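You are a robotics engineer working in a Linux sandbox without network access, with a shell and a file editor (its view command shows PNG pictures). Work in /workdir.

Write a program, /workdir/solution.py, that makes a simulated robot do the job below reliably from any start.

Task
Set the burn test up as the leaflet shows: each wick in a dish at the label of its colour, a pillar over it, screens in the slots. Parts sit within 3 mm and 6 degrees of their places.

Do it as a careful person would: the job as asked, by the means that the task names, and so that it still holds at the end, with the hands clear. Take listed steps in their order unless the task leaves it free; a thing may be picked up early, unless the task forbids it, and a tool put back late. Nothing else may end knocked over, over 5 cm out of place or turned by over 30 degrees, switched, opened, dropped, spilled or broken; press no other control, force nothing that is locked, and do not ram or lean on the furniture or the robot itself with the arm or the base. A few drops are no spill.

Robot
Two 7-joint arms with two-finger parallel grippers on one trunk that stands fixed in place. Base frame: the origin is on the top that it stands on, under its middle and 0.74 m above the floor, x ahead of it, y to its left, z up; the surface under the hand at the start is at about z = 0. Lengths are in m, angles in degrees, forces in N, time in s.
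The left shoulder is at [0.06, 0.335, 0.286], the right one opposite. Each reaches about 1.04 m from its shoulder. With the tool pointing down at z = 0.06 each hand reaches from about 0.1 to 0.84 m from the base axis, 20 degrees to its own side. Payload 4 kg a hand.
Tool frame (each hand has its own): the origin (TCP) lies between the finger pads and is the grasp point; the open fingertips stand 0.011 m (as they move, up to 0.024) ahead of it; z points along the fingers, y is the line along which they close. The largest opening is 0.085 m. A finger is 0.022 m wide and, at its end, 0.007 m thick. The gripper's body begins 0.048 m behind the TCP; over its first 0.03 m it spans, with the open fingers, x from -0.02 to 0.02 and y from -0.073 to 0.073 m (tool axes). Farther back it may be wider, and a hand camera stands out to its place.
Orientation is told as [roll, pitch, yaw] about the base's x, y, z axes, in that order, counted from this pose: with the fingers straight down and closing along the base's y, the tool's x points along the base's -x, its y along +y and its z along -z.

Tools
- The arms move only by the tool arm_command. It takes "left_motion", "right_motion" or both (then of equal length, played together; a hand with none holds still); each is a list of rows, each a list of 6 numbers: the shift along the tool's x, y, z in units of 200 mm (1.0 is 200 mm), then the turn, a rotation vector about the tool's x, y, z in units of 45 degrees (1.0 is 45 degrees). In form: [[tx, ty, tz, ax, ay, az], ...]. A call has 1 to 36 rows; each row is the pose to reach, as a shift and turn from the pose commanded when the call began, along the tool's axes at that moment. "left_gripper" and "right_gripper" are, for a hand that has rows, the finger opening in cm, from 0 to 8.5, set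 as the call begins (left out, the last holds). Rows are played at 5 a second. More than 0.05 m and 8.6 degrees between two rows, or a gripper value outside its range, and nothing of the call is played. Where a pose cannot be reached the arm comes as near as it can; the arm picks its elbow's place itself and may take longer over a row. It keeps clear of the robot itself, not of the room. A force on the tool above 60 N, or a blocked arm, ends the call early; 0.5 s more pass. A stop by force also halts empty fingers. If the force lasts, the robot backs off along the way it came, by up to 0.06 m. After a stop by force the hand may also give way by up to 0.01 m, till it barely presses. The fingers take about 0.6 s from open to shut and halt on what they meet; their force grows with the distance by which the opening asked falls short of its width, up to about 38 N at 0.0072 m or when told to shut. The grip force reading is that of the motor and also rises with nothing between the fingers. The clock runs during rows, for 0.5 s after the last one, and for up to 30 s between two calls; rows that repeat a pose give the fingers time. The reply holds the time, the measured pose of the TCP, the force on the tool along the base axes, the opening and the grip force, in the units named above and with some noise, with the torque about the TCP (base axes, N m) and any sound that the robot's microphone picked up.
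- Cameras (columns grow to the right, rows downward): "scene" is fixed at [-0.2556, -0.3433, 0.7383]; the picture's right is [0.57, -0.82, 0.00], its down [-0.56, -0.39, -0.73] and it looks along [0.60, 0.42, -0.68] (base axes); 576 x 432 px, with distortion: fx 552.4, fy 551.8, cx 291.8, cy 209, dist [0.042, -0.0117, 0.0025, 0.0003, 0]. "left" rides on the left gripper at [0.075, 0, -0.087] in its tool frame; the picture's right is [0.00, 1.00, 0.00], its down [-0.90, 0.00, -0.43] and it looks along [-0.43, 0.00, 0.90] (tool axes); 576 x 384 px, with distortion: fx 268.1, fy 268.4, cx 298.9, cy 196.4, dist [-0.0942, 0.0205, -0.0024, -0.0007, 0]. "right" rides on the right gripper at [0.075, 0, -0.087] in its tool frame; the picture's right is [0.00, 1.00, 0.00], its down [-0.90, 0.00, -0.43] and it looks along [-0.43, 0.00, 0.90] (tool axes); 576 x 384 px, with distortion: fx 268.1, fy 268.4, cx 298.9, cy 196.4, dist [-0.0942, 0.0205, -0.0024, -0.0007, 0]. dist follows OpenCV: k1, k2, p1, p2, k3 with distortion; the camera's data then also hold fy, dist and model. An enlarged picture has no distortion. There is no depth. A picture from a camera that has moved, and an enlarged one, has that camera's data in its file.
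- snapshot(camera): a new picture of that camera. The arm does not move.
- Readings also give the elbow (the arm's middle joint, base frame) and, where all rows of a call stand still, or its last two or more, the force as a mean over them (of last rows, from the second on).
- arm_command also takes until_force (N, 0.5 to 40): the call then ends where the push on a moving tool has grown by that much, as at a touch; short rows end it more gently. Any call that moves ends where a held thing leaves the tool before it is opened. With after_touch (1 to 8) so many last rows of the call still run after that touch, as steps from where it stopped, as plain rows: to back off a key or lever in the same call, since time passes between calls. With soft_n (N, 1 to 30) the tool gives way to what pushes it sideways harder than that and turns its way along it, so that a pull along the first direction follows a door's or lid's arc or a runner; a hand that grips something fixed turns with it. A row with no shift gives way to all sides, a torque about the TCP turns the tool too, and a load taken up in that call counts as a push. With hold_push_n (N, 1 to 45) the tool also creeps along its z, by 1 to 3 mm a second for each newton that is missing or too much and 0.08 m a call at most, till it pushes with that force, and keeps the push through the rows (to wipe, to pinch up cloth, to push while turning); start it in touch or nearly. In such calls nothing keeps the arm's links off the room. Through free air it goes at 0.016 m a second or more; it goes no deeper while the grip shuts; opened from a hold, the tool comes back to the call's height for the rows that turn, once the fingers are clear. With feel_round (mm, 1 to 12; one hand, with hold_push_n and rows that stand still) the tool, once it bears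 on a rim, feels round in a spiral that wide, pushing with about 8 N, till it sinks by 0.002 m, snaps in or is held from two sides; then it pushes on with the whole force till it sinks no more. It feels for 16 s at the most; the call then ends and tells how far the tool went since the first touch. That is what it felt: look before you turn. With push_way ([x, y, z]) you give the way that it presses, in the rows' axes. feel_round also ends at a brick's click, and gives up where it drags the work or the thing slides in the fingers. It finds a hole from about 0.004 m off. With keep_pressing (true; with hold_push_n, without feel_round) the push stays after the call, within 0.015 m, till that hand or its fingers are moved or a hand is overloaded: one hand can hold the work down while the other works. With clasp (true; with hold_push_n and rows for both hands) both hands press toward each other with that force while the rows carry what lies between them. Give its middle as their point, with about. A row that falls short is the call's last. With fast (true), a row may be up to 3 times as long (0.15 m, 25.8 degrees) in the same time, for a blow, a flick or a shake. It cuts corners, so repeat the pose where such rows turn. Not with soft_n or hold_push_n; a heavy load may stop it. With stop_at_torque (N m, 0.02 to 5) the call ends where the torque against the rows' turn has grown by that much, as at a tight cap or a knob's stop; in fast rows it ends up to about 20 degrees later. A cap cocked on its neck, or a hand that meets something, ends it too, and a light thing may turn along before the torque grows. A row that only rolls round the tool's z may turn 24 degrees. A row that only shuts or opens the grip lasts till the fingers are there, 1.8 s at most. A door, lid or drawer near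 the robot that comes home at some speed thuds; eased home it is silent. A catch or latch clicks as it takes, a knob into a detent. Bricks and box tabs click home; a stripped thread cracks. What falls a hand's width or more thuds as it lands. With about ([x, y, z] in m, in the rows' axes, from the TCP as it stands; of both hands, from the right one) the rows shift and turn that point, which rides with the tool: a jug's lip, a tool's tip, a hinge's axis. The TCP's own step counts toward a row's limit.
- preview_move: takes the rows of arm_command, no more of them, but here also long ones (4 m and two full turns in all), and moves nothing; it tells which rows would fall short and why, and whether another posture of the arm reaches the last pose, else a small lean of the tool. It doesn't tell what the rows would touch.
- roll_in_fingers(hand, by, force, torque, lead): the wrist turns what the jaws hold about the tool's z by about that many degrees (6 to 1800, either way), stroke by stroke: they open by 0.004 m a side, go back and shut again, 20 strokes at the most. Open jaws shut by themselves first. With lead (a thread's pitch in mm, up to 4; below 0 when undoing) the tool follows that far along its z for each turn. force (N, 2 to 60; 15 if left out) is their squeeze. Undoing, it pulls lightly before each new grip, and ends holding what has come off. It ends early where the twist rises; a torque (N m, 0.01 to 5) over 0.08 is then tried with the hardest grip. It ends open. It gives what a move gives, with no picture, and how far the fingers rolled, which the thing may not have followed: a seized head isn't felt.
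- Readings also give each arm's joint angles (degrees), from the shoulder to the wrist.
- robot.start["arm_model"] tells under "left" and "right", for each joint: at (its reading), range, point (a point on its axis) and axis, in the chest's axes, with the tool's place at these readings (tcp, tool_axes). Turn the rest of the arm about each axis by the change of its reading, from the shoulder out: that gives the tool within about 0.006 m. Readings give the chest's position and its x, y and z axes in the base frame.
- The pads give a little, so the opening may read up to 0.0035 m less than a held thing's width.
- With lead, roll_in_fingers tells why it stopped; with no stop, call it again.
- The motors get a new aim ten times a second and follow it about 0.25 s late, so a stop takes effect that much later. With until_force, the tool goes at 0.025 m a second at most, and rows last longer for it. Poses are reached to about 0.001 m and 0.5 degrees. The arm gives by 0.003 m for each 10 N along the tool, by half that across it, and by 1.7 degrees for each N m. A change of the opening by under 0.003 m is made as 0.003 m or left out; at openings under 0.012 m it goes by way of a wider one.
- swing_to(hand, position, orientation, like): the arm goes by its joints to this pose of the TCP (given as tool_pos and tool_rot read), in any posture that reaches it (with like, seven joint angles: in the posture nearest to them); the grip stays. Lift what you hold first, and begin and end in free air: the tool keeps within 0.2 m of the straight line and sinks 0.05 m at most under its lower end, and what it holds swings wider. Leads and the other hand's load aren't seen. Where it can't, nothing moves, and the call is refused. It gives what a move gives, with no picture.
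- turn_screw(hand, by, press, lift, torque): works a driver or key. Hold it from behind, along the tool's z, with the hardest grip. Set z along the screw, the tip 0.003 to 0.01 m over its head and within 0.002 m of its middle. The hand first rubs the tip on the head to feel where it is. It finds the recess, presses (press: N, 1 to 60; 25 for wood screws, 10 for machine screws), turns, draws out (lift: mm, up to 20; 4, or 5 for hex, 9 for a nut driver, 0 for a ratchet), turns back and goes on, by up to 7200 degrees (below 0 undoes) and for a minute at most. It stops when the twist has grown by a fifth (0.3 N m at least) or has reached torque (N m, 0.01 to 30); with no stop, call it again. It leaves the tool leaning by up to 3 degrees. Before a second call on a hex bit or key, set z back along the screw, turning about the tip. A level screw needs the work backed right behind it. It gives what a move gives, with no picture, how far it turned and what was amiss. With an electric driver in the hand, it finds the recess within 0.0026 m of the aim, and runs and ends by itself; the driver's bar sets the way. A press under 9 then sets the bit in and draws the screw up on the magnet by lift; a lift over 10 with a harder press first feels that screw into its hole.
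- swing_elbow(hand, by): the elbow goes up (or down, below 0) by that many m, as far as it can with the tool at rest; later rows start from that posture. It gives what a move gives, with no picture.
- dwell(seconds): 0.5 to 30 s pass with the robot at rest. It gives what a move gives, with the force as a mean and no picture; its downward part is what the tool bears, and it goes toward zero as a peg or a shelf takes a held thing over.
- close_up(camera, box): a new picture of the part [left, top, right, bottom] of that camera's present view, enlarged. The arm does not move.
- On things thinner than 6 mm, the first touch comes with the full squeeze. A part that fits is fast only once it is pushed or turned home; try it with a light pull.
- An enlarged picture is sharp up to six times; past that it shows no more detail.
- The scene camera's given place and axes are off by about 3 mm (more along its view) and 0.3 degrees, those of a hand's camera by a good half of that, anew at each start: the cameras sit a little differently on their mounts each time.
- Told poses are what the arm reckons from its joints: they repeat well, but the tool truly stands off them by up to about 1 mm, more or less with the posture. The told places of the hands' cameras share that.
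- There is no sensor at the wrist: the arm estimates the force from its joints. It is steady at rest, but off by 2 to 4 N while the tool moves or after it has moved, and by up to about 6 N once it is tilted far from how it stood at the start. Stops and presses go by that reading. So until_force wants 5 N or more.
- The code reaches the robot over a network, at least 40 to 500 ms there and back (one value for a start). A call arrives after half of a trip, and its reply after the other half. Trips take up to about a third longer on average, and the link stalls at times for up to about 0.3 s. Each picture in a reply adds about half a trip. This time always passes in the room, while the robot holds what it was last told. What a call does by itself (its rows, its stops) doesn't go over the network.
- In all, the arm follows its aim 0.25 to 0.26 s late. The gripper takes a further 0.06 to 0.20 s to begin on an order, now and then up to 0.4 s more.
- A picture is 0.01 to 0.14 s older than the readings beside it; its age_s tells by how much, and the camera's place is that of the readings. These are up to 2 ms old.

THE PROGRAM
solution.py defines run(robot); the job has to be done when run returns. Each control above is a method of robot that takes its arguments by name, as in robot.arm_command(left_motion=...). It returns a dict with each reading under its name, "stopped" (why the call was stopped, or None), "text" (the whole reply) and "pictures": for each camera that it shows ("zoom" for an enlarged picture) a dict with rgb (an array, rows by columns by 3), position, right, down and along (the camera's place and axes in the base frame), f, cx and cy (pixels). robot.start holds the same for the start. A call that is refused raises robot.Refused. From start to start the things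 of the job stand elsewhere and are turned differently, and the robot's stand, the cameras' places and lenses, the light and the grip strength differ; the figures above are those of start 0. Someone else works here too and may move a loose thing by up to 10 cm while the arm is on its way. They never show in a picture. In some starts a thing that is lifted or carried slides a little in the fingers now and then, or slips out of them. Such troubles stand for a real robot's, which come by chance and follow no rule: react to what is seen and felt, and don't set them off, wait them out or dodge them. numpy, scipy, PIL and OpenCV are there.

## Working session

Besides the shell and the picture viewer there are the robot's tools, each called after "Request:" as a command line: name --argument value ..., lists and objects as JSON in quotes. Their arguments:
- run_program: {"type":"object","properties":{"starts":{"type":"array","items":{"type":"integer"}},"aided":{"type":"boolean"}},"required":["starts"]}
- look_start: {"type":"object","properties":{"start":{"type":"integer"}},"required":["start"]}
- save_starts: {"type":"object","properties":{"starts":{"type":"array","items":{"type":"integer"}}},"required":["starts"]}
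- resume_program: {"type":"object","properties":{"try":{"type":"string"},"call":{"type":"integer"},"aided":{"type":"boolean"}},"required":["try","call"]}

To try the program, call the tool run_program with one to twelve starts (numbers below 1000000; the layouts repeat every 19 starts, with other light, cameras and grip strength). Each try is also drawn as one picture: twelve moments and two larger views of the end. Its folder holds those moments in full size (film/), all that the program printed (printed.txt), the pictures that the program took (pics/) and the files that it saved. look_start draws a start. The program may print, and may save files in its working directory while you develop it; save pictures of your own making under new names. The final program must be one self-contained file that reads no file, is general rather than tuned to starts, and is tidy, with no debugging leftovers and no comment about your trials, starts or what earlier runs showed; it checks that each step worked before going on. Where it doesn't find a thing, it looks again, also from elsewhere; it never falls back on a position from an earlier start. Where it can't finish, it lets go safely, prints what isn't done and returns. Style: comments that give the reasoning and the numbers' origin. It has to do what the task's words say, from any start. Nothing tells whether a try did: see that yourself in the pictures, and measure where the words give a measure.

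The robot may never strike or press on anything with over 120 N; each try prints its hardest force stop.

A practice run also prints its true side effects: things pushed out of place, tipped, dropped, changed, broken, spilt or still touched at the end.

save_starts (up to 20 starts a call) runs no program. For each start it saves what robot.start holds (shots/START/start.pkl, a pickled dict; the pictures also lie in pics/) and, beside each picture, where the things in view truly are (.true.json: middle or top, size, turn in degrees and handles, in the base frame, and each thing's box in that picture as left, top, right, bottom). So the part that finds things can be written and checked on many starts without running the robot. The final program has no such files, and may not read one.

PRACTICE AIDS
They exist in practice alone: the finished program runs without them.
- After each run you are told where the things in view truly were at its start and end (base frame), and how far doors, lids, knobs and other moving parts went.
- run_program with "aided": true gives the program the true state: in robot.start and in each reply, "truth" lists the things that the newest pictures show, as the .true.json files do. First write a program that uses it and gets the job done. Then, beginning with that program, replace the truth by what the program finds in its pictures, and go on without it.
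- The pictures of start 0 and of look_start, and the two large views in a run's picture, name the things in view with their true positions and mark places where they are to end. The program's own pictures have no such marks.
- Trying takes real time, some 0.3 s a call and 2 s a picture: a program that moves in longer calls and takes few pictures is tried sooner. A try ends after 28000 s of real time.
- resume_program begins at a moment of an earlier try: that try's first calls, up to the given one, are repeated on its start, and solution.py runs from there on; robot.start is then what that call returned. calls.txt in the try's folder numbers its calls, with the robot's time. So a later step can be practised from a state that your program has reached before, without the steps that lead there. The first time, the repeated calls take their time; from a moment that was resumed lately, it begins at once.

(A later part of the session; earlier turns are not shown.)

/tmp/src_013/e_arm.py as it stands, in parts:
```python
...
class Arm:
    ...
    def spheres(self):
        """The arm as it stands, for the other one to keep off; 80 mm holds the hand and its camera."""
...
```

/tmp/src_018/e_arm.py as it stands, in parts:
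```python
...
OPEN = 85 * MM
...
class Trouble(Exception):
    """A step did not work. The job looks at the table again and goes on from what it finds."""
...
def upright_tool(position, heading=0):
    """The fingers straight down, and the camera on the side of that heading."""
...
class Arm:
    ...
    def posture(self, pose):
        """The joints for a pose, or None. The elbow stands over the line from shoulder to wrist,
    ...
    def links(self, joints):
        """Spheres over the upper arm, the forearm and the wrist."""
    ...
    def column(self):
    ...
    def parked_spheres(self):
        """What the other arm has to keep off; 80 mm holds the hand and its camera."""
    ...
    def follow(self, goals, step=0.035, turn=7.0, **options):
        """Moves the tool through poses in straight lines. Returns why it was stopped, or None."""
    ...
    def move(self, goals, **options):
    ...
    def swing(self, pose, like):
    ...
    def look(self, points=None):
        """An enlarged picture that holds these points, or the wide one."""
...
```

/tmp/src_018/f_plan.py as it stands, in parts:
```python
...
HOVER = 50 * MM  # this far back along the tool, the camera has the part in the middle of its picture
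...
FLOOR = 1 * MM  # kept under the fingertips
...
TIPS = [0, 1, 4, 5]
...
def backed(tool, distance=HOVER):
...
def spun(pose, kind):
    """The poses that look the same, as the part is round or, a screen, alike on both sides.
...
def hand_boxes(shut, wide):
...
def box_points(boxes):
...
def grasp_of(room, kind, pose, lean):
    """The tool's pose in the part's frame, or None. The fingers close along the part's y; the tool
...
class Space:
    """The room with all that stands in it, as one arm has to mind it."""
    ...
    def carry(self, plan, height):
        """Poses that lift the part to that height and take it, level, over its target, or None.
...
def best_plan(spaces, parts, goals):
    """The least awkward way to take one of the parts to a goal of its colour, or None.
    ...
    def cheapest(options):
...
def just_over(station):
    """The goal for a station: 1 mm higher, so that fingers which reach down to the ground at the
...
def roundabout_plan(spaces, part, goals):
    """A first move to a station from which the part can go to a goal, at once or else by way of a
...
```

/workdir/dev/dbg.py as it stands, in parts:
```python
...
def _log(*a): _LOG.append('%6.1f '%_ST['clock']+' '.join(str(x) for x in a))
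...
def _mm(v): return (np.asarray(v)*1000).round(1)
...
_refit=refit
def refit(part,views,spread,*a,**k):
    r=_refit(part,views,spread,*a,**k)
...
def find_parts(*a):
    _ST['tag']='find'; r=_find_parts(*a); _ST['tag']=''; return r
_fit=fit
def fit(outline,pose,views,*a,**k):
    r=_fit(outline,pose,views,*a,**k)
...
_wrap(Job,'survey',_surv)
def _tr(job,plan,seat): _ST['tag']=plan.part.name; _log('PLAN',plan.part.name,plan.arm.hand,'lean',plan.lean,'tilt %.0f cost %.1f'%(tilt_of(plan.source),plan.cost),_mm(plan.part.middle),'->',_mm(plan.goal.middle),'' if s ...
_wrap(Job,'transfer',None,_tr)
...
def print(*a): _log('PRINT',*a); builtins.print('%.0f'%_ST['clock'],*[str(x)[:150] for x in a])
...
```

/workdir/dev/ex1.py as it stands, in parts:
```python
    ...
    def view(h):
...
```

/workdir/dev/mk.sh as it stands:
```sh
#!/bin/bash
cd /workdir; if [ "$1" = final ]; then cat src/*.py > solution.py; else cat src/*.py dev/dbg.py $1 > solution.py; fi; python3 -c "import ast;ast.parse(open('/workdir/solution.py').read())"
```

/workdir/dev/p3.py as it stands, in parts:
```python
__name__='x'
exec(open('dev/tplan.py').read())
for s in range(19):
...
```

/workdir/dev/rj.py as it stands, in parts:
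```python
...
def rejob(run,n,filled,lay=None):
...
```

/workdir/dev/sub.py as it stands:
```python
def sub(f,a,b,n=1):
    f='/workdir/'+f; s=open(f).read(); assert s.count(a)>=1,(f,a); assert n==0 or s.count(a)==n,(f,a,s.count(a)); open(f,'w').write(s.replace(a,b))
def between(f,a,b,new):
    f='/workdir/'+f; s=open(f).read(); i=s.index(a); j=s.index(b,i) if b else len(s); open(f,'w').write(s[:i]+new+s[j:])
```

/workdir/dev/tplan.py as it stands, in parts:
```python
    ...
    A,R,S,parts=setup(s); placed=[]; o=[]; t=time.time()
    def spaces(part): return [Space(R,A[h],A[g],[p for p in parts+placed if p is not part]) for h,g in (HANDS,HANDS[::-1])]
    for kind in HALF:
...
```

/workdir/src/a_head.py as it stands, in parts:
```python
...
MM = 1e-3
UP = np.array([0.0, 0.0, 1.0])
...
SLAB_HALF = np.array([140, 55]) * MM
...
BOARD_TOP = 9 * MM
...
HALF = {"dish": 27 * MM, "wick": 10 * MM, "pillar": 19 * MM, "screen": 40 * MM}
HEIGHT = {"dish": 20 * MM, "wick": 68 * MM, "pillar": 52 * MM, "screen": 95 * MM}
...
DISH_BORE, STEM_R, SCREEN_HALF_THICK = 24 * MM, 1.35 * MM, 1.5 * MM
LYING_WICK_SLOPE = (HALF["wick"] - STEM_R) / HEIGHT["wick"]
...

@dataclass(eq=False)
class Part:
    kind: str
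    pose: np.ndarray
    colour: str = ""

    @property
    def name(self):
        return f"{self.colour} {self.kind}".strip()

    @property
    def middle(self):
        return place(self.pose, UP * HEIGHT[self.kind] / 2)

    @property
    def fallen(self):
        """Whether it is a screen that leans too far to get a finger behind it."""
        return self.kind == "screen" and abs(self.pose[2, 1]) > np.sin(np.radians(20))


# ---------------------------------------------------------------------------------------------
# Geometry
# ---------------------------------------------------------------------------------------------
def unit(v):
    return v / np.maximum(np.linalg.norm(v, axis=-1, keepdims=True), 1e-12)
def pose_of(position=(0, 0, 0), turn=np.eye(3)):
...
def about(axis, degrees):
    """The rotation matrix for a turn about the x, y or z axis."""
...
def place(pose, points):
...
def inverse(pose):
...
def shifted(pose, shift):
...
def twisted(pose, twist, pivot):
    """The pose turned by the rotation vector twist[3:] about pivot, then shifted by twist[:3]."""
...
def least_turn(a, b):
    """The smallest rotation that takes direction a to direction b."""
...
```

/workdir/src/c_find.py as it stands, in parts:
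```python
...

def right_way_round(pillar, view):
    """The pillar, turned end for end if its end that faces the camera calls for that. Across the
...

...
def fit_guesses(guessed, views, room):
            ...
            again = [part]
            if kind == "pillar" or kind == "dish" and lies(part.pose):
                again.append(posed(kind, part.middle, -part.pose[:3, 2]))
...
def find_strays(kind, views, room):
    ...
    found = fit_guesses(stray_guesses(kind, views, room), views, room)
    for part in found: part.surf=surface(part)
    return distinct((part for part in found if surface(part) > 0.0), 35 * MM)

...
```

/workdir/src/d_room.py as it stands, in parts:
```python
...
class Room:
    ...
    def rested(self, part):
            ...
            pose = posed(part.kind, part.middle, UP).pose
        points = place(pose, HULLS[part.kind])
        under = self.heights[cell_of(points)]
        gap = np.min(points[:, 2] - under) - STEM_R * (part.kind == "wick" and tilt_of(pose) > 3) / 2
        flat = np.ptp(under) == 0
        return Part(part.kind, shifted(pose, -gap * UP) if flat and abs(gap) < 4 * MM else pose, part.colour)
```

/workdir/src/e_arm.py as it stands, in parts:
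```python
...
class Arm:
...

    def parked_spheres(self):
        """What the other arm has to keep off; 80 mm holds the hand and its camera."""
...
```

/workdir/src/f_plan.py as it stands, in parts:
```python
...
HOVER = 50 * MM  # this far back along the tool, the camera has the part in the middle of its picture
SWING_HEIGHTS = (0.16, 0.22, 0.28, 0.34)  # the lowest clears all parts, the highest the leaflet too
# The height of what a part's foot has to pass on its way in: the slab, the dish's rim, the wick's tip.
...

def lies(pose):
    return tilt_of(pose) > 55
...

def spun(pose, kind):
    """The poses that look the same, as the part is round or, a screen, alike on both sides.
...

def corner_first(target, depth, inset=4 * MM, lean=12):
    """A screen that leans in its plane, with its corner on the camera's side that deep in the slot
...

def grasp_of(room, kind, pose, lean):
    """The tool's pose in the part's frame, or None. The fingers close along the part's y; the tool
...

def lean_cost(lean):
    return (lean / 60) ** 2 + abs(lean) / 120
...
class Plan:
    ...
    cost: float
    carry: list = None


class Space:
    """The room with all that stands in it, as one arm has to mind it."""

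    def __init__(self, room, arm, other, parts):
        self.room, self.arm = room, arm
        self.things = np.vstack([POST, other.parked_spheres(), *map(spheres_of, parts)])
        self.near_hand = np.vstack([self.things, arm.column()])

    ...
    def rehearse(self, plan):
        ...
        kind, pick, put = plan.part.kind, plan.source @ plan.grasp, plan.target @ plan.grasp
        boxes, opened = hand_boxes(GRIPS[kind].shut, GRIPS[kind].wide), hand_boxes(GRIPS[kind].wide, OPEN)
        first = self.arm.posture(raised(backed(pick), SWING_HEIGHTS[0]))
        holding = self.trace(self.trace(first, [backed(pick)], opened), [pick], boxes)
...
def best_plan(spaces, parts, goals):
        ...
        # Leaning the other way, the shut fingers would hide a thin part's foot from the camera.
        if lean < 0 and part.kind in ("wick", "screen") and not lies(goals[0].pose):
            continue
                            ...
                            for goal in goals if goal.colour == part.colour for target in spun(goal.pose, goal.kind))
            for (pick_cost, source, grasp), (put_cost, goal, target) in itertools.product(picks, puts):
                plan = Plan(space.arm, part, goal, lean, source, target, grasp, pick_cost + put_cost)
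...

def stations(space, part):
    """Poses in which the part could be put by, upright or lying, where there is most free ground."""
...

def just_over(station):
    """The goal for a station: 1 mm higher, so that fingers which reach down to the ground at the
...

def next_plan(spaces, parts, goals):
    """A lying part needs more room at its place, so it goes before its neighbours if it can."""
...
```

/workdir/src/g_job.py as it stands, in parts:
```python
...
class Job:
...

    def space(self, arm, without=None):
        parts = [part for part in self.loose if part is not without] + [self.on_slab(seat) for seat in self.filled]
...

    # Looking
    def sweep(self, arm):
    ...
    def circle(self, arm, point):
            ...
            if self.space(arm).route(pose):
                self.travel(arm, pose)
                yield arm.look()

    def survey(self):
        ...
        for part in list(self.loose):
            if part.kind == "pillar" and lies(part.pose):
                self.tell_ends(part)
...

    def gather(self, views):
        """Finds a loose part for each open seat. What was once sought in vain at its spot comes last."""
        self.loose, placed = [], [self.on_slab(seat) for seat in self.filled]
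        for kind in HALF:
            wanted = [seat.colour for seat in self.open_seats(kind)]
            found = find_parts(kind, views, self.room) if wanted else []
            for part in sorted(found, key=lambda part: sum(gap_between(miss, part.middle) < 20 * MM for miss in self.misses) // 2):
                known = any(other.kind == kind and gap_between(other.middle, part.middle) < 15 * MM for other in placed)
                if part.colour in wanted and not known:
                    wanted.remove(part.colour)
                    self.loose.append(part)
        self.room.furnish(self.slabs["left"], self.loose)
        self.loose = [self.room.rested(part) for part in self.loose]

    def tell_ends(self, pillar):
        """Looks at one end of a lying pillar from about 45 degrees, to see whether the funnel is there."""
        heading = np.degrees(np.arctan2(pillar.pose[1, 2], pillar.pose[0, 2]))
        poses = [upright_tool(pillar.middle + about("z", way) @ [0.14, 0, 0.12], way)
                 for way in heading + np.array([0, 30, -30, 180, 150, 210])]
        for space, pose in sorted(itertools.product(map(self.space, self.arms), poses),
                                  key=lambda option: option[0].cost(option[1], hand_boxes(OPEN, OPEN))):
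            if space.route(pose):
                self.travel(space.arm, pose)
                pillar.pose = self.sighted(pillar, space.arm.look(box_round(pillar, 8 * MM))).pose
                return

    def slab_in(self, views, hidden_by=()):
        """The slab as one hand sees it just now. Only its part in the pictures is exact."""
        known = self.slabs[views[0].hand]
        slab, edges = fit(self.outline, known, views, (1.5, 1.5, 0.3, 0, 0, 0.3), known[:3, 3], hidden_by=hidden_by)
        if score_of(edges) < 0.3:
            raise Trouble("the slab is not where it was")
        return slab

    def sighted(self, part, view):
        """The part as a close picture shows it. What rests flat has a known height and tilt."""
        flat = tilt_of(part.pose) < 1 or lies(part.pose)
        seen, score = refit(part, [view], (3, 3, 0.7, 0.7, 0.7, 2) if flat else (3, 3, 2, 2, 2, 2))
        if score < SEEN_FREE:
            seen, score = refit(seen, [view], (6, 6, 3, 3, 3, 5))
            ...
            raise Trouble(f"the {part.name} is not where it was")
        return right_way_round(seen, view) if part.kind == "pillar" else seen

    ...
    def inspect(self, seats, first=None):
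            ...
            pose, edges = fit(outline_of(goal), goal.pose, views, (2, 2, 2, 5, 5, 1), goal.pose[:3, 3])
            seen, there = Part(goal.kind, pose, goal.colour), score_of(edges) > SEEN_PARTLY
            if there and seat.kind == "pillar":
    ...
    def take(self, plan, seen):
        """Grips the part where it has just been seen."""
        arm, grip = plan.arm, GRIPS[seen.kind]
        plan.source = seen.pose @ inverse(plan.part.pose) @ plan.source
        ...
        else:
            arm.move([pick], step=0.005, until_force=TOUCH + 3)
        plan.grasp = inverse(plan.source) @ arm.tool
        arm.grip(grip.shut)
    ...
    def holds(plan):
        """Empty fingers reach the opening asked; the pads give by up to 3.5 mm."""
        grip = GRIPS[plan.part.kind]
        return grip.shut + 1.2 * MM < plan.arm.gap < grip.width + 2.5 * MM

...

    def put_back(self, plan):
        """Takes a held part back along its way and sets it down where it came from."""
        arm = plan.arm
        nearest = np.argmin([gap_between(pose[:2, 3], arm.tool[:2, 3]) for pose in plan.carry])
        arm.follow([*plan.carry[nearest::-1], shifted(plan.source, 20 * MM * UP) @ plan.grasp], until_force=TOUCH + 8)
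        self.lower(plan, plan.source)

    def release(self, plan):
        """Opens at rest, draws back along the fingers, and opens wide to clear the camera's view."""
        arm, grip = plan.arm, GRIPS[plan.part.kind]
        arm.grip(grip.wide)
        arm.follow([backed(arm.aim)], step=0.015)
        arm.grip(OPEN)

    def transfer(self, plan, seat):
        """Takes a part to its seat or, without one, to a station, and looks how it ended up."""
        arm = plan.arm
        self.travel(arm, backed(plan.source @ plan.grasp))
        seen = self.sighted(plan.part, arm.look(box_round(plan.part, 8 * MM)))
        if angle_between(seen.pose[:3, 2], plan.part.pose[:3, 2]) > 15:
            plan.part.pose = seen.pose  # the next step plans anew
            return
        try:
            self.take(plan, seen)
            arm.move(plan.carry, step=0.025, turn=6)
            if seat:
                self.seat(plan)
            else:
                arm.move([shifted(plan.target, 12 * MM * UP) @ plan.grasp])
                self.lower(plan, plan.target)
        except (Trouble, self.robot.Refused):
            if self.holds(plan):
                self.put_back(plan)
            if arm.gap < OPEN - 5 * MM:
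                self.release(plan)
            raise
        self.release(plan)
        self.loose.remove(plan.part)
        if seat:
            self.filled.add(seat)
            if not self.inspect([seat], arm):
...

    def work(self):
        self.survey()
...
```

```bash
cd /workdir; cat > /tmp/e.py <<'E'
exec(open('/workdir/dev/sub.py').read())
C,D,E_,F,G=['src/'+x+'.py' for x in ('c_find','d_room','e_arm','f_plan','g_job')]
sub(C,'''    for part in found: part.surf=surface(part)
    return distinct((part for part in found if surface(part) > 0.0), 35 * MM)''','''    # The round ones are half in shade.
    return distinct((part for part in found if surface(part) > (0.7 if kind == "screen" else 0.4)), 35 * MM)''')
between(C,'''def right_way_round''','''def refit''','''def right_way_round(part, view):
    """A pillar or a lying dish, turned end for end if the end that faces the camera calls for that.
    Both have one plain end, on which the brightness runs on evenly. On the other it jumps by a
    tenth or more: across the rim of the pillar's funnel, or from the dish's floor to its wall."""
    eye, top = place(inverse(part.pose), view.camera[:3, 3]), HEIGHT[part.kind]
    on_top = eye[2] > top / 2
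    radii = np.array([6.5, 9.5, 12.5] if part.kind == "pillar" else [4, 13, 22]) * MM
    pixels = view.project(place(part.pose, np.stack([ring(radius, top * on_top, 24)[:, :3] for radius in radii])))[0]
    if abs(unit(eye - top * on_top * UP)[2]) < 0.4 or not view.shows(pixels).all():
        return part
    hollow = np.median(np.abs(np.diff(view.read(view.log, pixels).mean(axis=2), 2, axis=0))) > 0.055
    wrong = hollow == (on_top if part.kind == "pillar" else not on_top)
    return posed(part.kind, part.middle, -part.pose[:3, 2]) if wrong else part


def may_be_reversed(part):
    return part.kind == "pillar" or part.kind == "dish" and lies(part.pose)


''')
sub(C,'''            if kind == "pillar" or kind == "dish" and lies(part.pose):''','''            if may_be_reversed(part):''')
sub(D,'''        points = place(pose, HULLS[part.kind])
        under''','''        if part.fallen and abs(pose[2, 1]) > np.cos(np.radians(6)):
            turn = least_turn(pose[:3, 1] * np.sign(pose[2, 1]), UP)
            pose = twisted(pose, np.append(np.zeros(3), Rotation.from_matrix(turn).as_rotvec()), part.middle)
        points = place(pose, HULLS[part.kind])
        under''')
sub(D,'''        gap = np.min(points[:, 2] - under) - STEM_R * (part.kind == "wick" and tilt_of(pose) > 3) / 2
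''','''        # The points of a stem or a screen lie in its middle; a lying wick rests on its tab as well.
        gap = np.min(points[:, 2] - under) - SCREEN_HALF_THICK * part.fallen
        gap -= STEM_R / 2 * (part.kind == "wick" and tilt_of(pose) > 3)
''')
between(E_,'''    def parked_spheres''','''    @property
    def parked''','''    def spheres(self, tool):
        """What the other arm has to keep off while this one's tool is at that pose."""
        joints = self.joints if tool is self.tool else self.posture(tool)
        hand = np.pad(place(tool, box_points(hand_boxes(OPEN, OPEN))).reshape(-1, 3), ((0, 0), (0, 1)), constant_values=10 * MM)
        return np.vstack([self.column(), self.links(joints), hand])

''')
between(F,'''@dataclass
class Grip''','''HOVER =''','''@dataclass
class Grip:
    """Openings: to go round the part, to hold it, and the part's width. lowest is the height of the
    pads' lowest corner over the part's foot, for a standing and for a lying part."""
    wide: float
    shut: float
    width: float
    lowest: tuple

    @property
    def boxes(self):
        return hand_boxes(self.width, self.wide)


# 7 mm to each side leaves room for errors; 4 mm under the width squeezes with about 20 N. The pads
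# stay 1.5 mm over the slab with a dish and 6 mm over the dish with a pillar. A wick or a screen is
# held by its top 25 to 30 mm; a lying wick nearer to its tab, where the stem is clear of the ground.
GRIPS = {"dish": Grip(68 * MM, 50 * MM, 54 * MM, (10.5 * MM, 10.5 * MM)),
         "wick": Grip(18 * MM, 0, 2.7 * MM, (44 * MM, 23 * MM)),
         "pillar": Grip(52 * MM, 34 * MM, 38 * MM, (26 * MM, 19 * MM)),
         "screen": Grip(18 * MM, 0, 3 * MM, (65 * MM, 65 * MM))}
# A fallen screen is taken by its long edges, a little below its middle: its top stays free.
EDGE_GRIP = Grip(OPEN, 70 * MM, 80 * MM, (25 * MM, 25 * MM))
''')
sub(F,'''def lies(pose):''','''def grip_of(part):
    return EDGE_GRIP if part.fallen else GRIPS[part.kind]


def lies(pose):''')
between(F,'''def spun''','''def corner_first''','''def spun(part):
    """The poses that look the same, as the part is round or, a screen, alike on both sides and at
    both ends. Those of a round part begin with one that has its y level."""
    if part.kind == "screen":
        end_for_end = [part.pose @ pose_of(UP * HEIGHT["screen"], about("x", 180))] if part.fallen else []
        return [pose @ pose_of(turn=about("z", spin)) for pose in [part.pose, *end_for_end] for spin in (0, 180)]
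    first = np.degrees(np.arctan2(part.pose[2, 1], part.pose[2, 0]))
    return [part.pose @ pose_of(turn=about("z", spin)) for spin in first + np.arange(0, 360, 15)]


''')
between(F,'''def grasp_of''','''def lean_cost''','''def grasp_of(room, part, pose, lean):
    """The tool's pose in the frame of the part, spun to that pose, and what that grasp costs.
    The fingers close along the part's y, or level across a fallen screen. The tool leans by lean
    about that line, and the part's axis runs through the end of the pads."""
    grip, up = grip_of(part), pose[2, :3]
    tip, turn = tip_of(grip.width), TOOL_DOWN @ about("y", -lean)
    if part.fallen:
        turn = about("z", 90) @ turn
        turn = least_turn(turn[:, 1], turn[:, 1] - (turn[:, 1] @ up) * up) @ turn
    # Leaning by over 60 degrees, or with one finger above the other, the hand would be in the table.
    rise = up - (up @ turn[:, 1]) * turn[:, 1]
    if angle_between(turn[:, 2], -up) > 60 or np.linalg.norm(rise) < 0.9:
        return None, np.inf
    square_end = grip.lowest[int(lies(pose))] + PAD_HALF * (abs(turn[2, 0]) + abs(turn[2, 2]))
    grasp = pose_of(square_end * UP - (tip - PAD_HALF) * turn[:, 2], turn)
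    lines = np.arange(0, HEIGHT[part.kind], 0.5 * MM)[None, :, None] * UP
    if part.fallen:
        lines = lines + np.array([-1, 1])[:, None, None] * [HALF["screen"], 0, 0]
        grasp = shifted(grasp, -up * HALF["screen"] * abs(up[0]))  # down to its lower edge
    # Where the ground is in the way, the tool rises in the plane of the pads.
    pads = box_points(grip.boxes[TIPS])
    grasp = shifted(grasp, rise / (rise @ rise) * max(FLOOR - room.clearance(place(pose @ grasp, pads)).min(), 0))
    # A grip on under 6 mm of the part's length would be a hinge. What is seen up to 1.5 mm beyond
    # fingertips on the ground is still in reach, but unless they get 2.5 mm past a round stem's
    # axis they may squeeze it out.
    across, _, ahead = np.moveaxis(place(inverse(grasp), lines), -1, 0)
    held = (np.abs(across) < PAD_HALF) & (ahead < tip + 1.5 * MM) & (ahead > tip - 38 * MM)
    if held.sum(axis=1).min() * 0.5 * MM < 6 * MM:
        return None, np.inf
    return grasp, 0 if part.fallen else 2 * max(2.5 - (tip - ahead[held].min()) / MM, 0)


''')
sub(F,'''    carry: list = None
''','''    carry: list = None
    onward: "Plan" = None  # of the other hand, if it takes the part over at the target

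    @property
    def grip(self):
        return grip_of(self.part)
''')
sub(F,'''    """The room with all that stands in it, as one arm has to mind it."""

    def __init__(self, room, arm, other, parts):
        self.room, self.arm = room, arm
        self.things = np.vstack([POST, other.parked_spheres(), *map(spheres_of, parts)])
''','''    """The room with all that stands in it, as one arm has to mind it. other holds the spheres of the other arm."""

    def __init__(self, room, arm, other, parts):
        self.room, self.arm, self.parts = room, arm, parts
        self.things = np.vstack([POST, other, *map(spheres_of, parts)])
''')
sub(F,'''        boxes, opened = hand_boxes(GRIPS[kind].shut, GRIPS[kind].wide), hand_boxes(GRIPS[kind].wide, OPEN)
''','''        boxes, opened = plan.grip.boxes, hand_boxes(plan.grip.wide, OPEN)
''')
between(F,'''        if lean < 0 and part.kind in''','''            for (pick_cost, source''','''        if lean < 0 and part.kind in ("wick", "screen") and not (part.fallen or lies(goals[0].pose)):
            continue
        boxes = grip_of(part).boxes
        for space in spaces(part):
            grasps = [(source, *grasp_of(space.room, part, source, lean)) for source in spun(part)]
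            picks = cheapest((cost + space.cost(source @ grasp, boxes), source, grasp)
                             for source, grasp, cost in grasps if grasp is not None)
            if not picks or picks[0][0] + 0.3 >= best_cost:
                continue
            puts = cheapest((space.cost(target @ picks[0][2], boxes), goal, target)
                            for goal in goals if goal.colour == part.colour for target in spun(goal))
''')
between(F,'''def stations(space''','''def just_over''','''def free_spots(space):
    """Up to five points with the most free ground round them."""
    heights = space.room.heights
    cells = cell_point(*np.indices(PLAN_SHAPE), heights)
    taken = (heights > BOARD_TOP) | (space.room.clearance(cells + 5 * MM * UP) < 0)
    taken[cell_of(space.near_hand[space.near_hand[:, 2] < 0.15])] = True
    flat = ~grown(heights != ndimage.maximum_filter(heights, 3), 50 * MM)
    # Both arms reach well to between 0.25 and 0.5 m from the robot's middle.
    handy = flat & (cells[..., 0] > 0.15) & (np.abs(np.linalg.norm(cells[..., :2], axis=-1) - 0.38) < 0.13)
    free = ndimage.distance_transform_edt(~taken) * CELL * handy
    for _ in range(5):
        spot = cells[np.unravel_index(np.argmax(free), PLAN_SHAPE)]
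        if free.max() < 50 * MM:
            return
        free[gap_between(cells, spot) < 0.12] = 0
        yield spot


def stations(space, part):
    """For each free spot, the poses in which a round part could be put by there, upright or lying."""
    slope = LYING_WICK_SLOPE if part.kind == "wick" else 0
    axes = [UP, *unit(about("z", np.arange(0, 360, 45))[:, :, 0] - slope * UP)]
    for spot in free_spots(space):
        poses = [pose_of(spot, least_turn(UP, axis)) for axis in axes]
        poses = [shifted(pose, UP * (spot[2] - place(pose, HULLS[part.kind])[:, 2].min())) for pose in poses]
        yield [space.room.rested(Part(part.kind, pose, part.colour)) for pose in poses]


''')
between(F,'''def next_plan''',None,'''def relay_plan(spaces, part, goals):
    """Held upright by its edges, a fallen screen has the hand level, and there is no room for that
    at the slab. So one hand holds it up over free ground and the other takes it over by its faces."""
    around = spaces(part)
    for height, spot, (giver, taker) in itertools.product((0.06, 0.13), free_spots(around[0]), (around, around[::-1])):
        choices = [Part(part.kind, pose_of(spot + height * UP, about("z", heading))) for heading in range(0, 180, 30)]
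        first = best_plan(lambda _: [giver], [part], choices)
        second = first and best_plan(lambda _: [taker], [first.goal], goals)
        if second:
            holding = first.target @ first.grasp
            beside = Space(taker.room, taker.arm, giver.arm.spheres(holding), taker.parts)
            if beside.route(second.source @ second.grasp) and giver.cost(backed(holding, WITHDRAWN), EDGE_GRIP.boxes) < np.inf:
                first.onward = second
                return first
    return None


def aside_plan(spaces, part):
    """A move to any station, or None."""
    plans = (best_plan(spaces, [part], [just_over(station) for station in choices]) for choices in stations(spaces(part)[0], part))
    return next(filter(None, plans), None)


def next_plan(spaces, parts, goals):
    """A lying part needs more room at its place, so it goes before its neighbours if it can."""
    relays = (relay_plan(spaces, part, goals) for part in parts if part.fallen)
    plan = next(filter(None, relays), None)
    for lying in (True, False):
        group = [part for part in parts if lies(part.pose) == lying and not part.fallen]
        detours = (roundabout_plan(spaces, part, goals) for part in group if part.kind != "screen")
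        plan = plan or best_plan(spaces, group, goals) or next(filter(None, detours), None)
    return plan
''')
sub(F,'''SWING_HEIGHTS =''','''WITHDRAWN = 120 * MM  # this far back, a level hand rises clear of one that has taken over its screen
SWING_HEIGHTS =''')
# job
between(G,'''    def space(self, arm''','''    # Looking''','''    def space(self, arm, without=None, other_at=None):
        """The room for an arm, with the other hand at that pose or else parked."""
        parts = [part for part in self.loose if part is not without] + [self.on_slab(seat) for seat in self.filled]
        other = self.other(arm)
        return Space(self.room, arm, other.spheres(other.park if other_at is None else other_at), parts)

    def spaces(self, without):
        return [self.space(arm, without) for arm in self.arms]

    def other(self, arm):
        return self.arms[arm is self.arms[0]]

    def travel(self, arm, goal):
        """Takes an open hand to a pose."""
        route = self.space(arm, other_at=self.other(arm).tool).route(goal)
        if not route:
            raise Trouble(f"the {arm.hand} arm finds no free way")
        start, end, like = route
        if start[2, 3] > arm.aim[2, 3]:
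            arm.move([start])
        arm.swing(end, like)
        if end[2, 3] > goal[2, 3]:
            arm.move([goal])

    def make_way_for(self, arm):
        other = self.other(arm)
        if not other.parked:
            self.travel(other, other.park)

''')
sub(G,'''                self.travel(arm, pose)
                yield''','''                self.make_way_for(arm)
                self.travel(arm, pose)
                yield''')
sub(G,'''            if part.kind == "pillar" and lies(part.pose):''','''            if may_be_reversed(part) and lies(part.pose):''')
between(G,'''    def gather(self''','''    def slab_in''','''    def gather(self, views):
        """Finds a loose part for each open seat. What was twice sought in vain at its spot comes last."""
        def doubts(part):
            return sum(gap_between(miss, part.middle) < 20 * MM for miss in self.misses) // 2

        def chosen(found, seats):
            wanted, parts = [seat.colour for seat in seats], []
            for part in sorted(found, key=doubts):
                known = [other for other in placed + parts if other.kind == part.kind and other.colour == part.colour]
                if part.colour in wanted and all(gap_between(other.middle, part.middle) > 15 * MM for other in known):
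                    wanted.remove(part.colour)
                    parts.append(part)
            return parts

        self.loose, placed = [], [self.on_slab(seat) for seat in self.filled]
        for kind in HALF:
            seats = self.open_seats(kind)
            found = find_parts(kind, views, self.room) if seats else []
            parts = chosen(found, seats)
            if len(parts) < len(seats) or any(map(doubts, parts)):
                parts = chosen(found + find_strays(kind, views, self.room), seats)
            self.loose += parts
        self.room.furnish(self.slabs["left"], self.loose)
        self.loose = [self.room.rested(part) for part in self.loose]

    def tell_ends(self, part):
        """Looks at one end of a lying pillar or dish from about 45 degrees, to see which end it is."""
        heading = np.degrees(np.arctan2(part.pose[1, 2], part.pose[0, 2]))
        poses = [upright_tool(part.middle + about("z", way) @ [0.14, 0, 0.12], way)
                 for way in heading + np.array([0, 30, -30, 180, 150, 210])]
        for space, pose in sorted(itertools.product(map(self.space, self.arms), poses),
                                  key=lambda option: option[0].cost(option[1], hand_boxes(OPEN, OPEN))):
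            if space.route(pose):
                self.make_way_for(space.arm)
                self.travel(space.arm, pose)
                part.pose = self.sighted(part, space.arm.look(box_round(part, 8 * MM))).pose
                return

''')
sub(G,'''        return right_way_round(seen, view) if part.kind == "pillar" else seen''','''        return right_way_round(seen, view) if may_be_reversed(seen) else seen''')
sub(G,'''Part(goal.kind, pose, goal.colour), score_of(edges) > SEEN_PARTLY''','''Part(goal.kind, pose, goal.colour), bool(score_of(edges) > SEEN_PARTLY)''')
between(G,'''        arm, grip = plan.arm, GRIPS[seen.kind]''','''        else:
            arm.move([pick], step=0.005''','''        arm, grip = plan.arm, plan.grip
        plan.source = seen.pose @ inverse(plan.part.pose) @ plan.source
        grasp, _ = grasp_of(self.room, plan.part, plan.source, plan.lean)
        plan.grasp = plan.grasp if grasp is None else grasp
        pick = plan.source @ plan.grasp
        arm.move([backed(pick)], **{f"{arm.hand}_gripper": 100 * grip.wide})
        if plan.part.fallen or lies(seen.pose) and seen.kind == "wick":
            # It may lie only 3 mm high, and the arm's height is only good to 1 mm: feel the ground.
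            # Then rise by 0.5 mm, and by as much as the fingertips advance when they close.
            advance = tip_of(grip.width) - tip_of(grip.wide)
            arm.move([shifted(pick, 2 * MM * UP)], step=0.005, until_force=TOUCH + 3)
            arm.follow([shifted(pick, -(4 * MM + advance) * UP)], step=0.6 * MM, until_force=TOUCH)
            arm.move([shifted(arm.aim, (0.5 * MM + advance) * UP)])
''')
sub(G,'''        grip = GRIPS[plan.part.kind]
        return grip.shut + 1.2 * MM < plan.arm.gap < grip.width + 2.5 * MM''','''        return plan.grip.shut + 1.2 * MM < plan.arm.gap < plan.grip.width + 2.5 * MM''')
between(G,'''    def put_back''','''    def work''','''    def put_back(self, plan):
        """Takes a held part back along its way and sets it down where it came from, or below that."""
        arm = plan.arm
        self.make_way_for(arm)
        nearest = np.argmin([gap_between(pose[:2, 3], arm.tool[:2, 3]) for pose in plan.carry])
        arm.follow([*plan.carry[nearest::-1], shifted(plan.source, 20 * MM * UP) @ plan.grasp], until_force=TOUCH + 8)
        over_ground = self.room.clearance(place(plan.source, HULLS[plan.part.kind])).min()
        self.lower(plan, shifted(plan.source, -max(over_ground, 0) * UP))

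    def release(self, plan, back=HOVER):
        """Opens at rest, draws back along the fingers, and opens wide to clear the camera's view."""
        plan.arm.grip(plan.grip.wide)
        plan.arm.follow([backed(plan.arm.aim, back)], step=0.015)
        plan.arm.grip(OPEN)

    def transfer(self, plan, seats, giver=None):
        """Takes a part from where it lies, or from the hand that follows the plan giver, to its goal:
        one of the seats, a station or the other hand. Then looks how it ended up."""
        arm, seat = plan.arm, seats.get(plan.goal)
        if not giver:
            self.make_way_for(arm)
        self.travel(arm, backed(plan.source @ plan.grasp))
        seen = self.sighted(plan.part, arm.look(box_round(plan.part, 8 * MM)))
        if angle_between(seen.pose[:3, 2], plan.part.pose[:3, 2]) > 15:
            if giver:
                raise Trouble("the screen has turned in the fingers")
            plan.part.pose = seen.pose  # the next step plans anew
            return
        try:
            self.take(plan, seen)
            if giver:
                self.release(giver, WITHDRAWN)
                self.make_way_for(arm)
            arm.move(plan.carry, step=0.025, turn=6)
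            if plan.onward:
                arm.move([plan.target @ plan.grasp])
                self.loose[self.loose.index(plan.part)] = plan.goal
                self.transfer(plan.onward, seats, plan)
                return
            if seat:
                self.seat(plan)
            else:
                arm.move([shifted(plan.target, 12 * MM * UP) @ plan.grasp])
                self.lower(plan, plan.target)
        except (Trouble, self.robot.Refused):
            if self.holds(plan):
                self.put_back(plan)
            if arm.gap < OPEN - 2 * MM:
                self.release(plan)
            raise
        self.release(plan)
        self.loose.remove(plan.part)
        if seat:
            self.filled.add(seat)
            if not self.inspect([seat], arm):
                raise Trouble(f"the {seat.name} is lost")
        else:
            put = Part(plan.goal.kind, plan.target, plan.goal.colour)
            self.loose.append(self.room.rested(self.sighted(put, arm.look(box_round(put, 15 * MM)))))

    def step(self):
        """Moves one part of the kind that is due. What has fallen on the slab and may hide or pin
        a part that comes before it is cleared away first."""
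        kind = self.open_seats()[0].kind
        for part in self.loose:
            if np.all(np.abs(place(inverse(self.slabs["left"]), part.middle)[:2]) < SLAB_HALF):
                if part.fallen:
                    kind = part.kind
                elif part.kind == "pillar" or part.kind == "wick" and kind == "dish":
                    plan = aside_plan(self.spaces, part)
                    if plan:
                        self.transfer(plan, {})
                        return self.survey()
        seats = {self.on_slab(seat): seat for seat in self.open_seats(kind)}
        parts = [part for part in self.loose if part.kind == kind]
        if not parts:
            raise Trouble(f"a {self.open_seats(kind)[0].name} is not in sight")
        plan = next_plan(self.spaces, parts, list(seats))
        if not plan:
            self.misses += [part.middle for part in parts]
            raise Trouble(f"there is no free way to move a {kind}")
        return self.transfer(plan, seats)

''')
sub('dev/dbg.py',"def _tr(job,plan,seat): _ST['tag']","def _tr(job,plan,seats,*a): seat=seats.get(plan.goal); _ST['tag']")
sub('dev/dbg.py',"_fit=fit\n","""_find_strays=find_strays
def find_strays(*a):
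    _ST['tag']='find'; r=_find_strays(*a); _ST['tag']=''; _log('  strays',a[0],[(_mm(p.middle).round().tolist(),round(tilt_of(p.pose))) for p in r]); return r
_fit=fit
""")
sub('dev/tplan.py',"Space(R,A[h],A[g],","Space(R,A[h],A[g].spheres(A[g].park),")
E
python3 /tmp/e.py; cat > /tmp/t1.py <<'E'
exec(open('/workdir/dev/rj.py').read())
np.set_printoptions(suppress=True,precision=0,linewidth=200)
def show_plan(pl):
    if not pl: print('  none'); return
    print('  ',pl.part.name,pl.arm.hand,'lean',pl.lean,'cost %.1f'%pl.cost,pl.part.middle*1e3,'->',pl.goal.middle*1e3,'tilt %.0f'%tilt_of(pl.target),pl.arm.posture(pl.source@pl.grasp),pl.arm.posture(pl.target@pl.grasp))
    if pl.onward: show_plan(pl.onward)
for run,filled,kind in eval(sys.argv[1]):
    job=None; job=rejob(run,1,filled); V=job.sweeps[-1]; t=time.time(); job.gather(V)
    print(run,[(p.name,(p.middle*1e3).round().tolist(),round(tilt_of(p.pose))) for p in job.loose if p.kind==kind],'%.0fs'%(time.time()-t)); t=time.time()
    sp,parts,goals=plan(job,kind)
    show_plan(aside_plan(sp,[p for p in parts if p.middle[2]>.05][0]) if run[-2:]=='50' else next_plan(sp,parts,goals)); print('  %.0fs'%(time.time()-t),flush=True)
E
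timeout 560 python3 /tmp/t1.py "[('018_start45',range(10),'screen'),('018_start47',[*range(9),10],'screen'),('018_start49',[1,2],'dish'),('018_start50',[0,1,2,4,5],'pillar'),('018_start43',range(5),'wick')]"
```

```text
018_start45 [('screen', [421.0, 121.0, -1.0], 90)] 6s
  none
  1s
018_start47 [('screen', [422.0, 149.0, 12.0], 91)] 6s
  none
  1s
018_start49 [('dish', [507.0, 291.0, 27.0], 89)] 33s
  none
  0s
018_start50 [('pillar', [259.0, -190.0, 35.0], 0), ('pillar', [317.0, -145.0, 35.0], 0), ('pillar', [293.0, -4.0, 53.0], 96)] 35s
   pillar left lean -70 cost 2.2 [293.  -4.  53.] -> [174. 462.  20.] tilt 90 [ 74.  41.   0. 105.  31.  50.  41.] [-48.  35.   0. 136.   2.  30.   1.]
  2s
018_start43 [('blue wick', [379.0, 289.0, 10.0], 87)] 15s
   blue wick left lean -70 cost 5.3 [379. 289.  10.] -> [300. 360.  16.] tilt 97 [-10.  34.   0. 132. -51.  23. -40.] [ 13.  38.   0. 124.  21.  43.  14.]
  5s
```

```bash
cd /workdir; ls; wc -l src/*.py; cat dev/mk.sh; cat /tmp/t1.py; cat dev/rj.py
```

```text
dev
pics
runs
shots
solution.py
src
start0
view
  167 src/a_head.py
  300 src/b_fit.py
  309 src/c_find.py
  122 src/d_room.py
  162 src/e_arm.py
  362 src/f_plan.py
  414 src/g_job.py
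 1836 total
#!/bin/bash
cd /workdir; if [ "$1" = final ]; then cat src/*.py > solution.py; else cat src/*.py dev/dbg.py $1 > solution.py; fi; python3 -c "import ast;ast.parse(open('/workdir/solution.py').read())"
exec(open('/workdir/dev/rj.py').read())
np.set_printoptions(suppress=True,precision=0,linewidth=200)
def show_plan(pl):
    if not pl: print('  none'); return
    print('  ',pl.part.name,pl.arm.hand,'lean',pl.lean,'cost %.1f'%pl.cost,pl.part.middle*1e3,'->',pl.goal.middle*1e3,'tilt %.0f'%tilt_of(pl.target),pl.arm.posture(pl.source@pl.grasp),pl.arm.posture(pl.target@pl.grasp))
    if pl.onward: show_plan(pl.onward)
for run,filled,kind in eval(sys.argv[1]):
    job=None; job=rejob(run,1,filled); V=job.sweeps[-1]; t=time.time(); job.gather(V)
    print(run,[(p.name,(p.middle*1e3).round().tolist(),round(tilt_of(p.pose))) for p in job.loose if p.kind==kind],'%.0fs'%(time.time()-t)); t=time.time()
    sp,parts,goals=plan(job,kind)
    show_plan(aside_plan(sp,[p for p in parts if p.middle[2]>.05][0]) if run[-2:]=='50' else next_plan(sp,parts,goals)); print('  %.0fs'%(time.time()-t),flush=True)
# rebuild a Job from a run
exec(open('/workdir/dev/tv.py').read())
class FR: Refused=RuntimeError
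def rejob(run,n,filled,lay=None):
    s=int(run.split('start')[1])%19
    r=FR(); r.start=pickle.load(open(f'/workdir/shots/{s}/start.pkl','rb')); job=Job(r)
    for a in job.arms: a.tool=a.aim=a.park; a.joints=a.posture(a.park)
    V=looks(run,True); st=pickle.load(open(f'/workdir/runs/{run}/state{n}.pkl','rb')); st1=pickle.load(open(f'/workdir/runs/{run}/state1.pkl','rb'))
    sw=[v for v in V if v.s['tag']=='sweep']; job.sweeps=[sw[i:i+12] for i in range(0,len(sw),12)]; job.V=V
    job.slabs=st['slabs']; job.room=Room(sw[:12],st1['slabs']['left'],[a.column() for a in job.arms]); job.outline=slab_outline(LAB)
    job.room.furnish(job.slabs['left'],[Part(*p) for p in st1['loose']])
    job.loose=[Part(*p) for p in st['loose']]; job.room.furnish(job.slabs['left'],job.loose)
    job.seats=[Part(kind,pose_of((x,RECESS_Y,SEATED[kind])),c if kind=='wick' else '') for kind in ('dish','wick','pillar') for x,c in zip(RECESS_X,LAB)]
    job.seats+=[Part('screen',pose_of((x,SLOT_Y,SEATED['screen']),about('z',90))) for x in SLOT_X]
    job.filled={job.seats[i] for i in filled}
    return job
def plan(job,kind):
    goals=[job.on_slab(s) for s in job.open_seats(kind)]; parts=[p for p in job.loose if p.kind==kind]
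    sp=lambda part:[job.space(a,part) for a in job.arms]
    return sp,parts,goals
```

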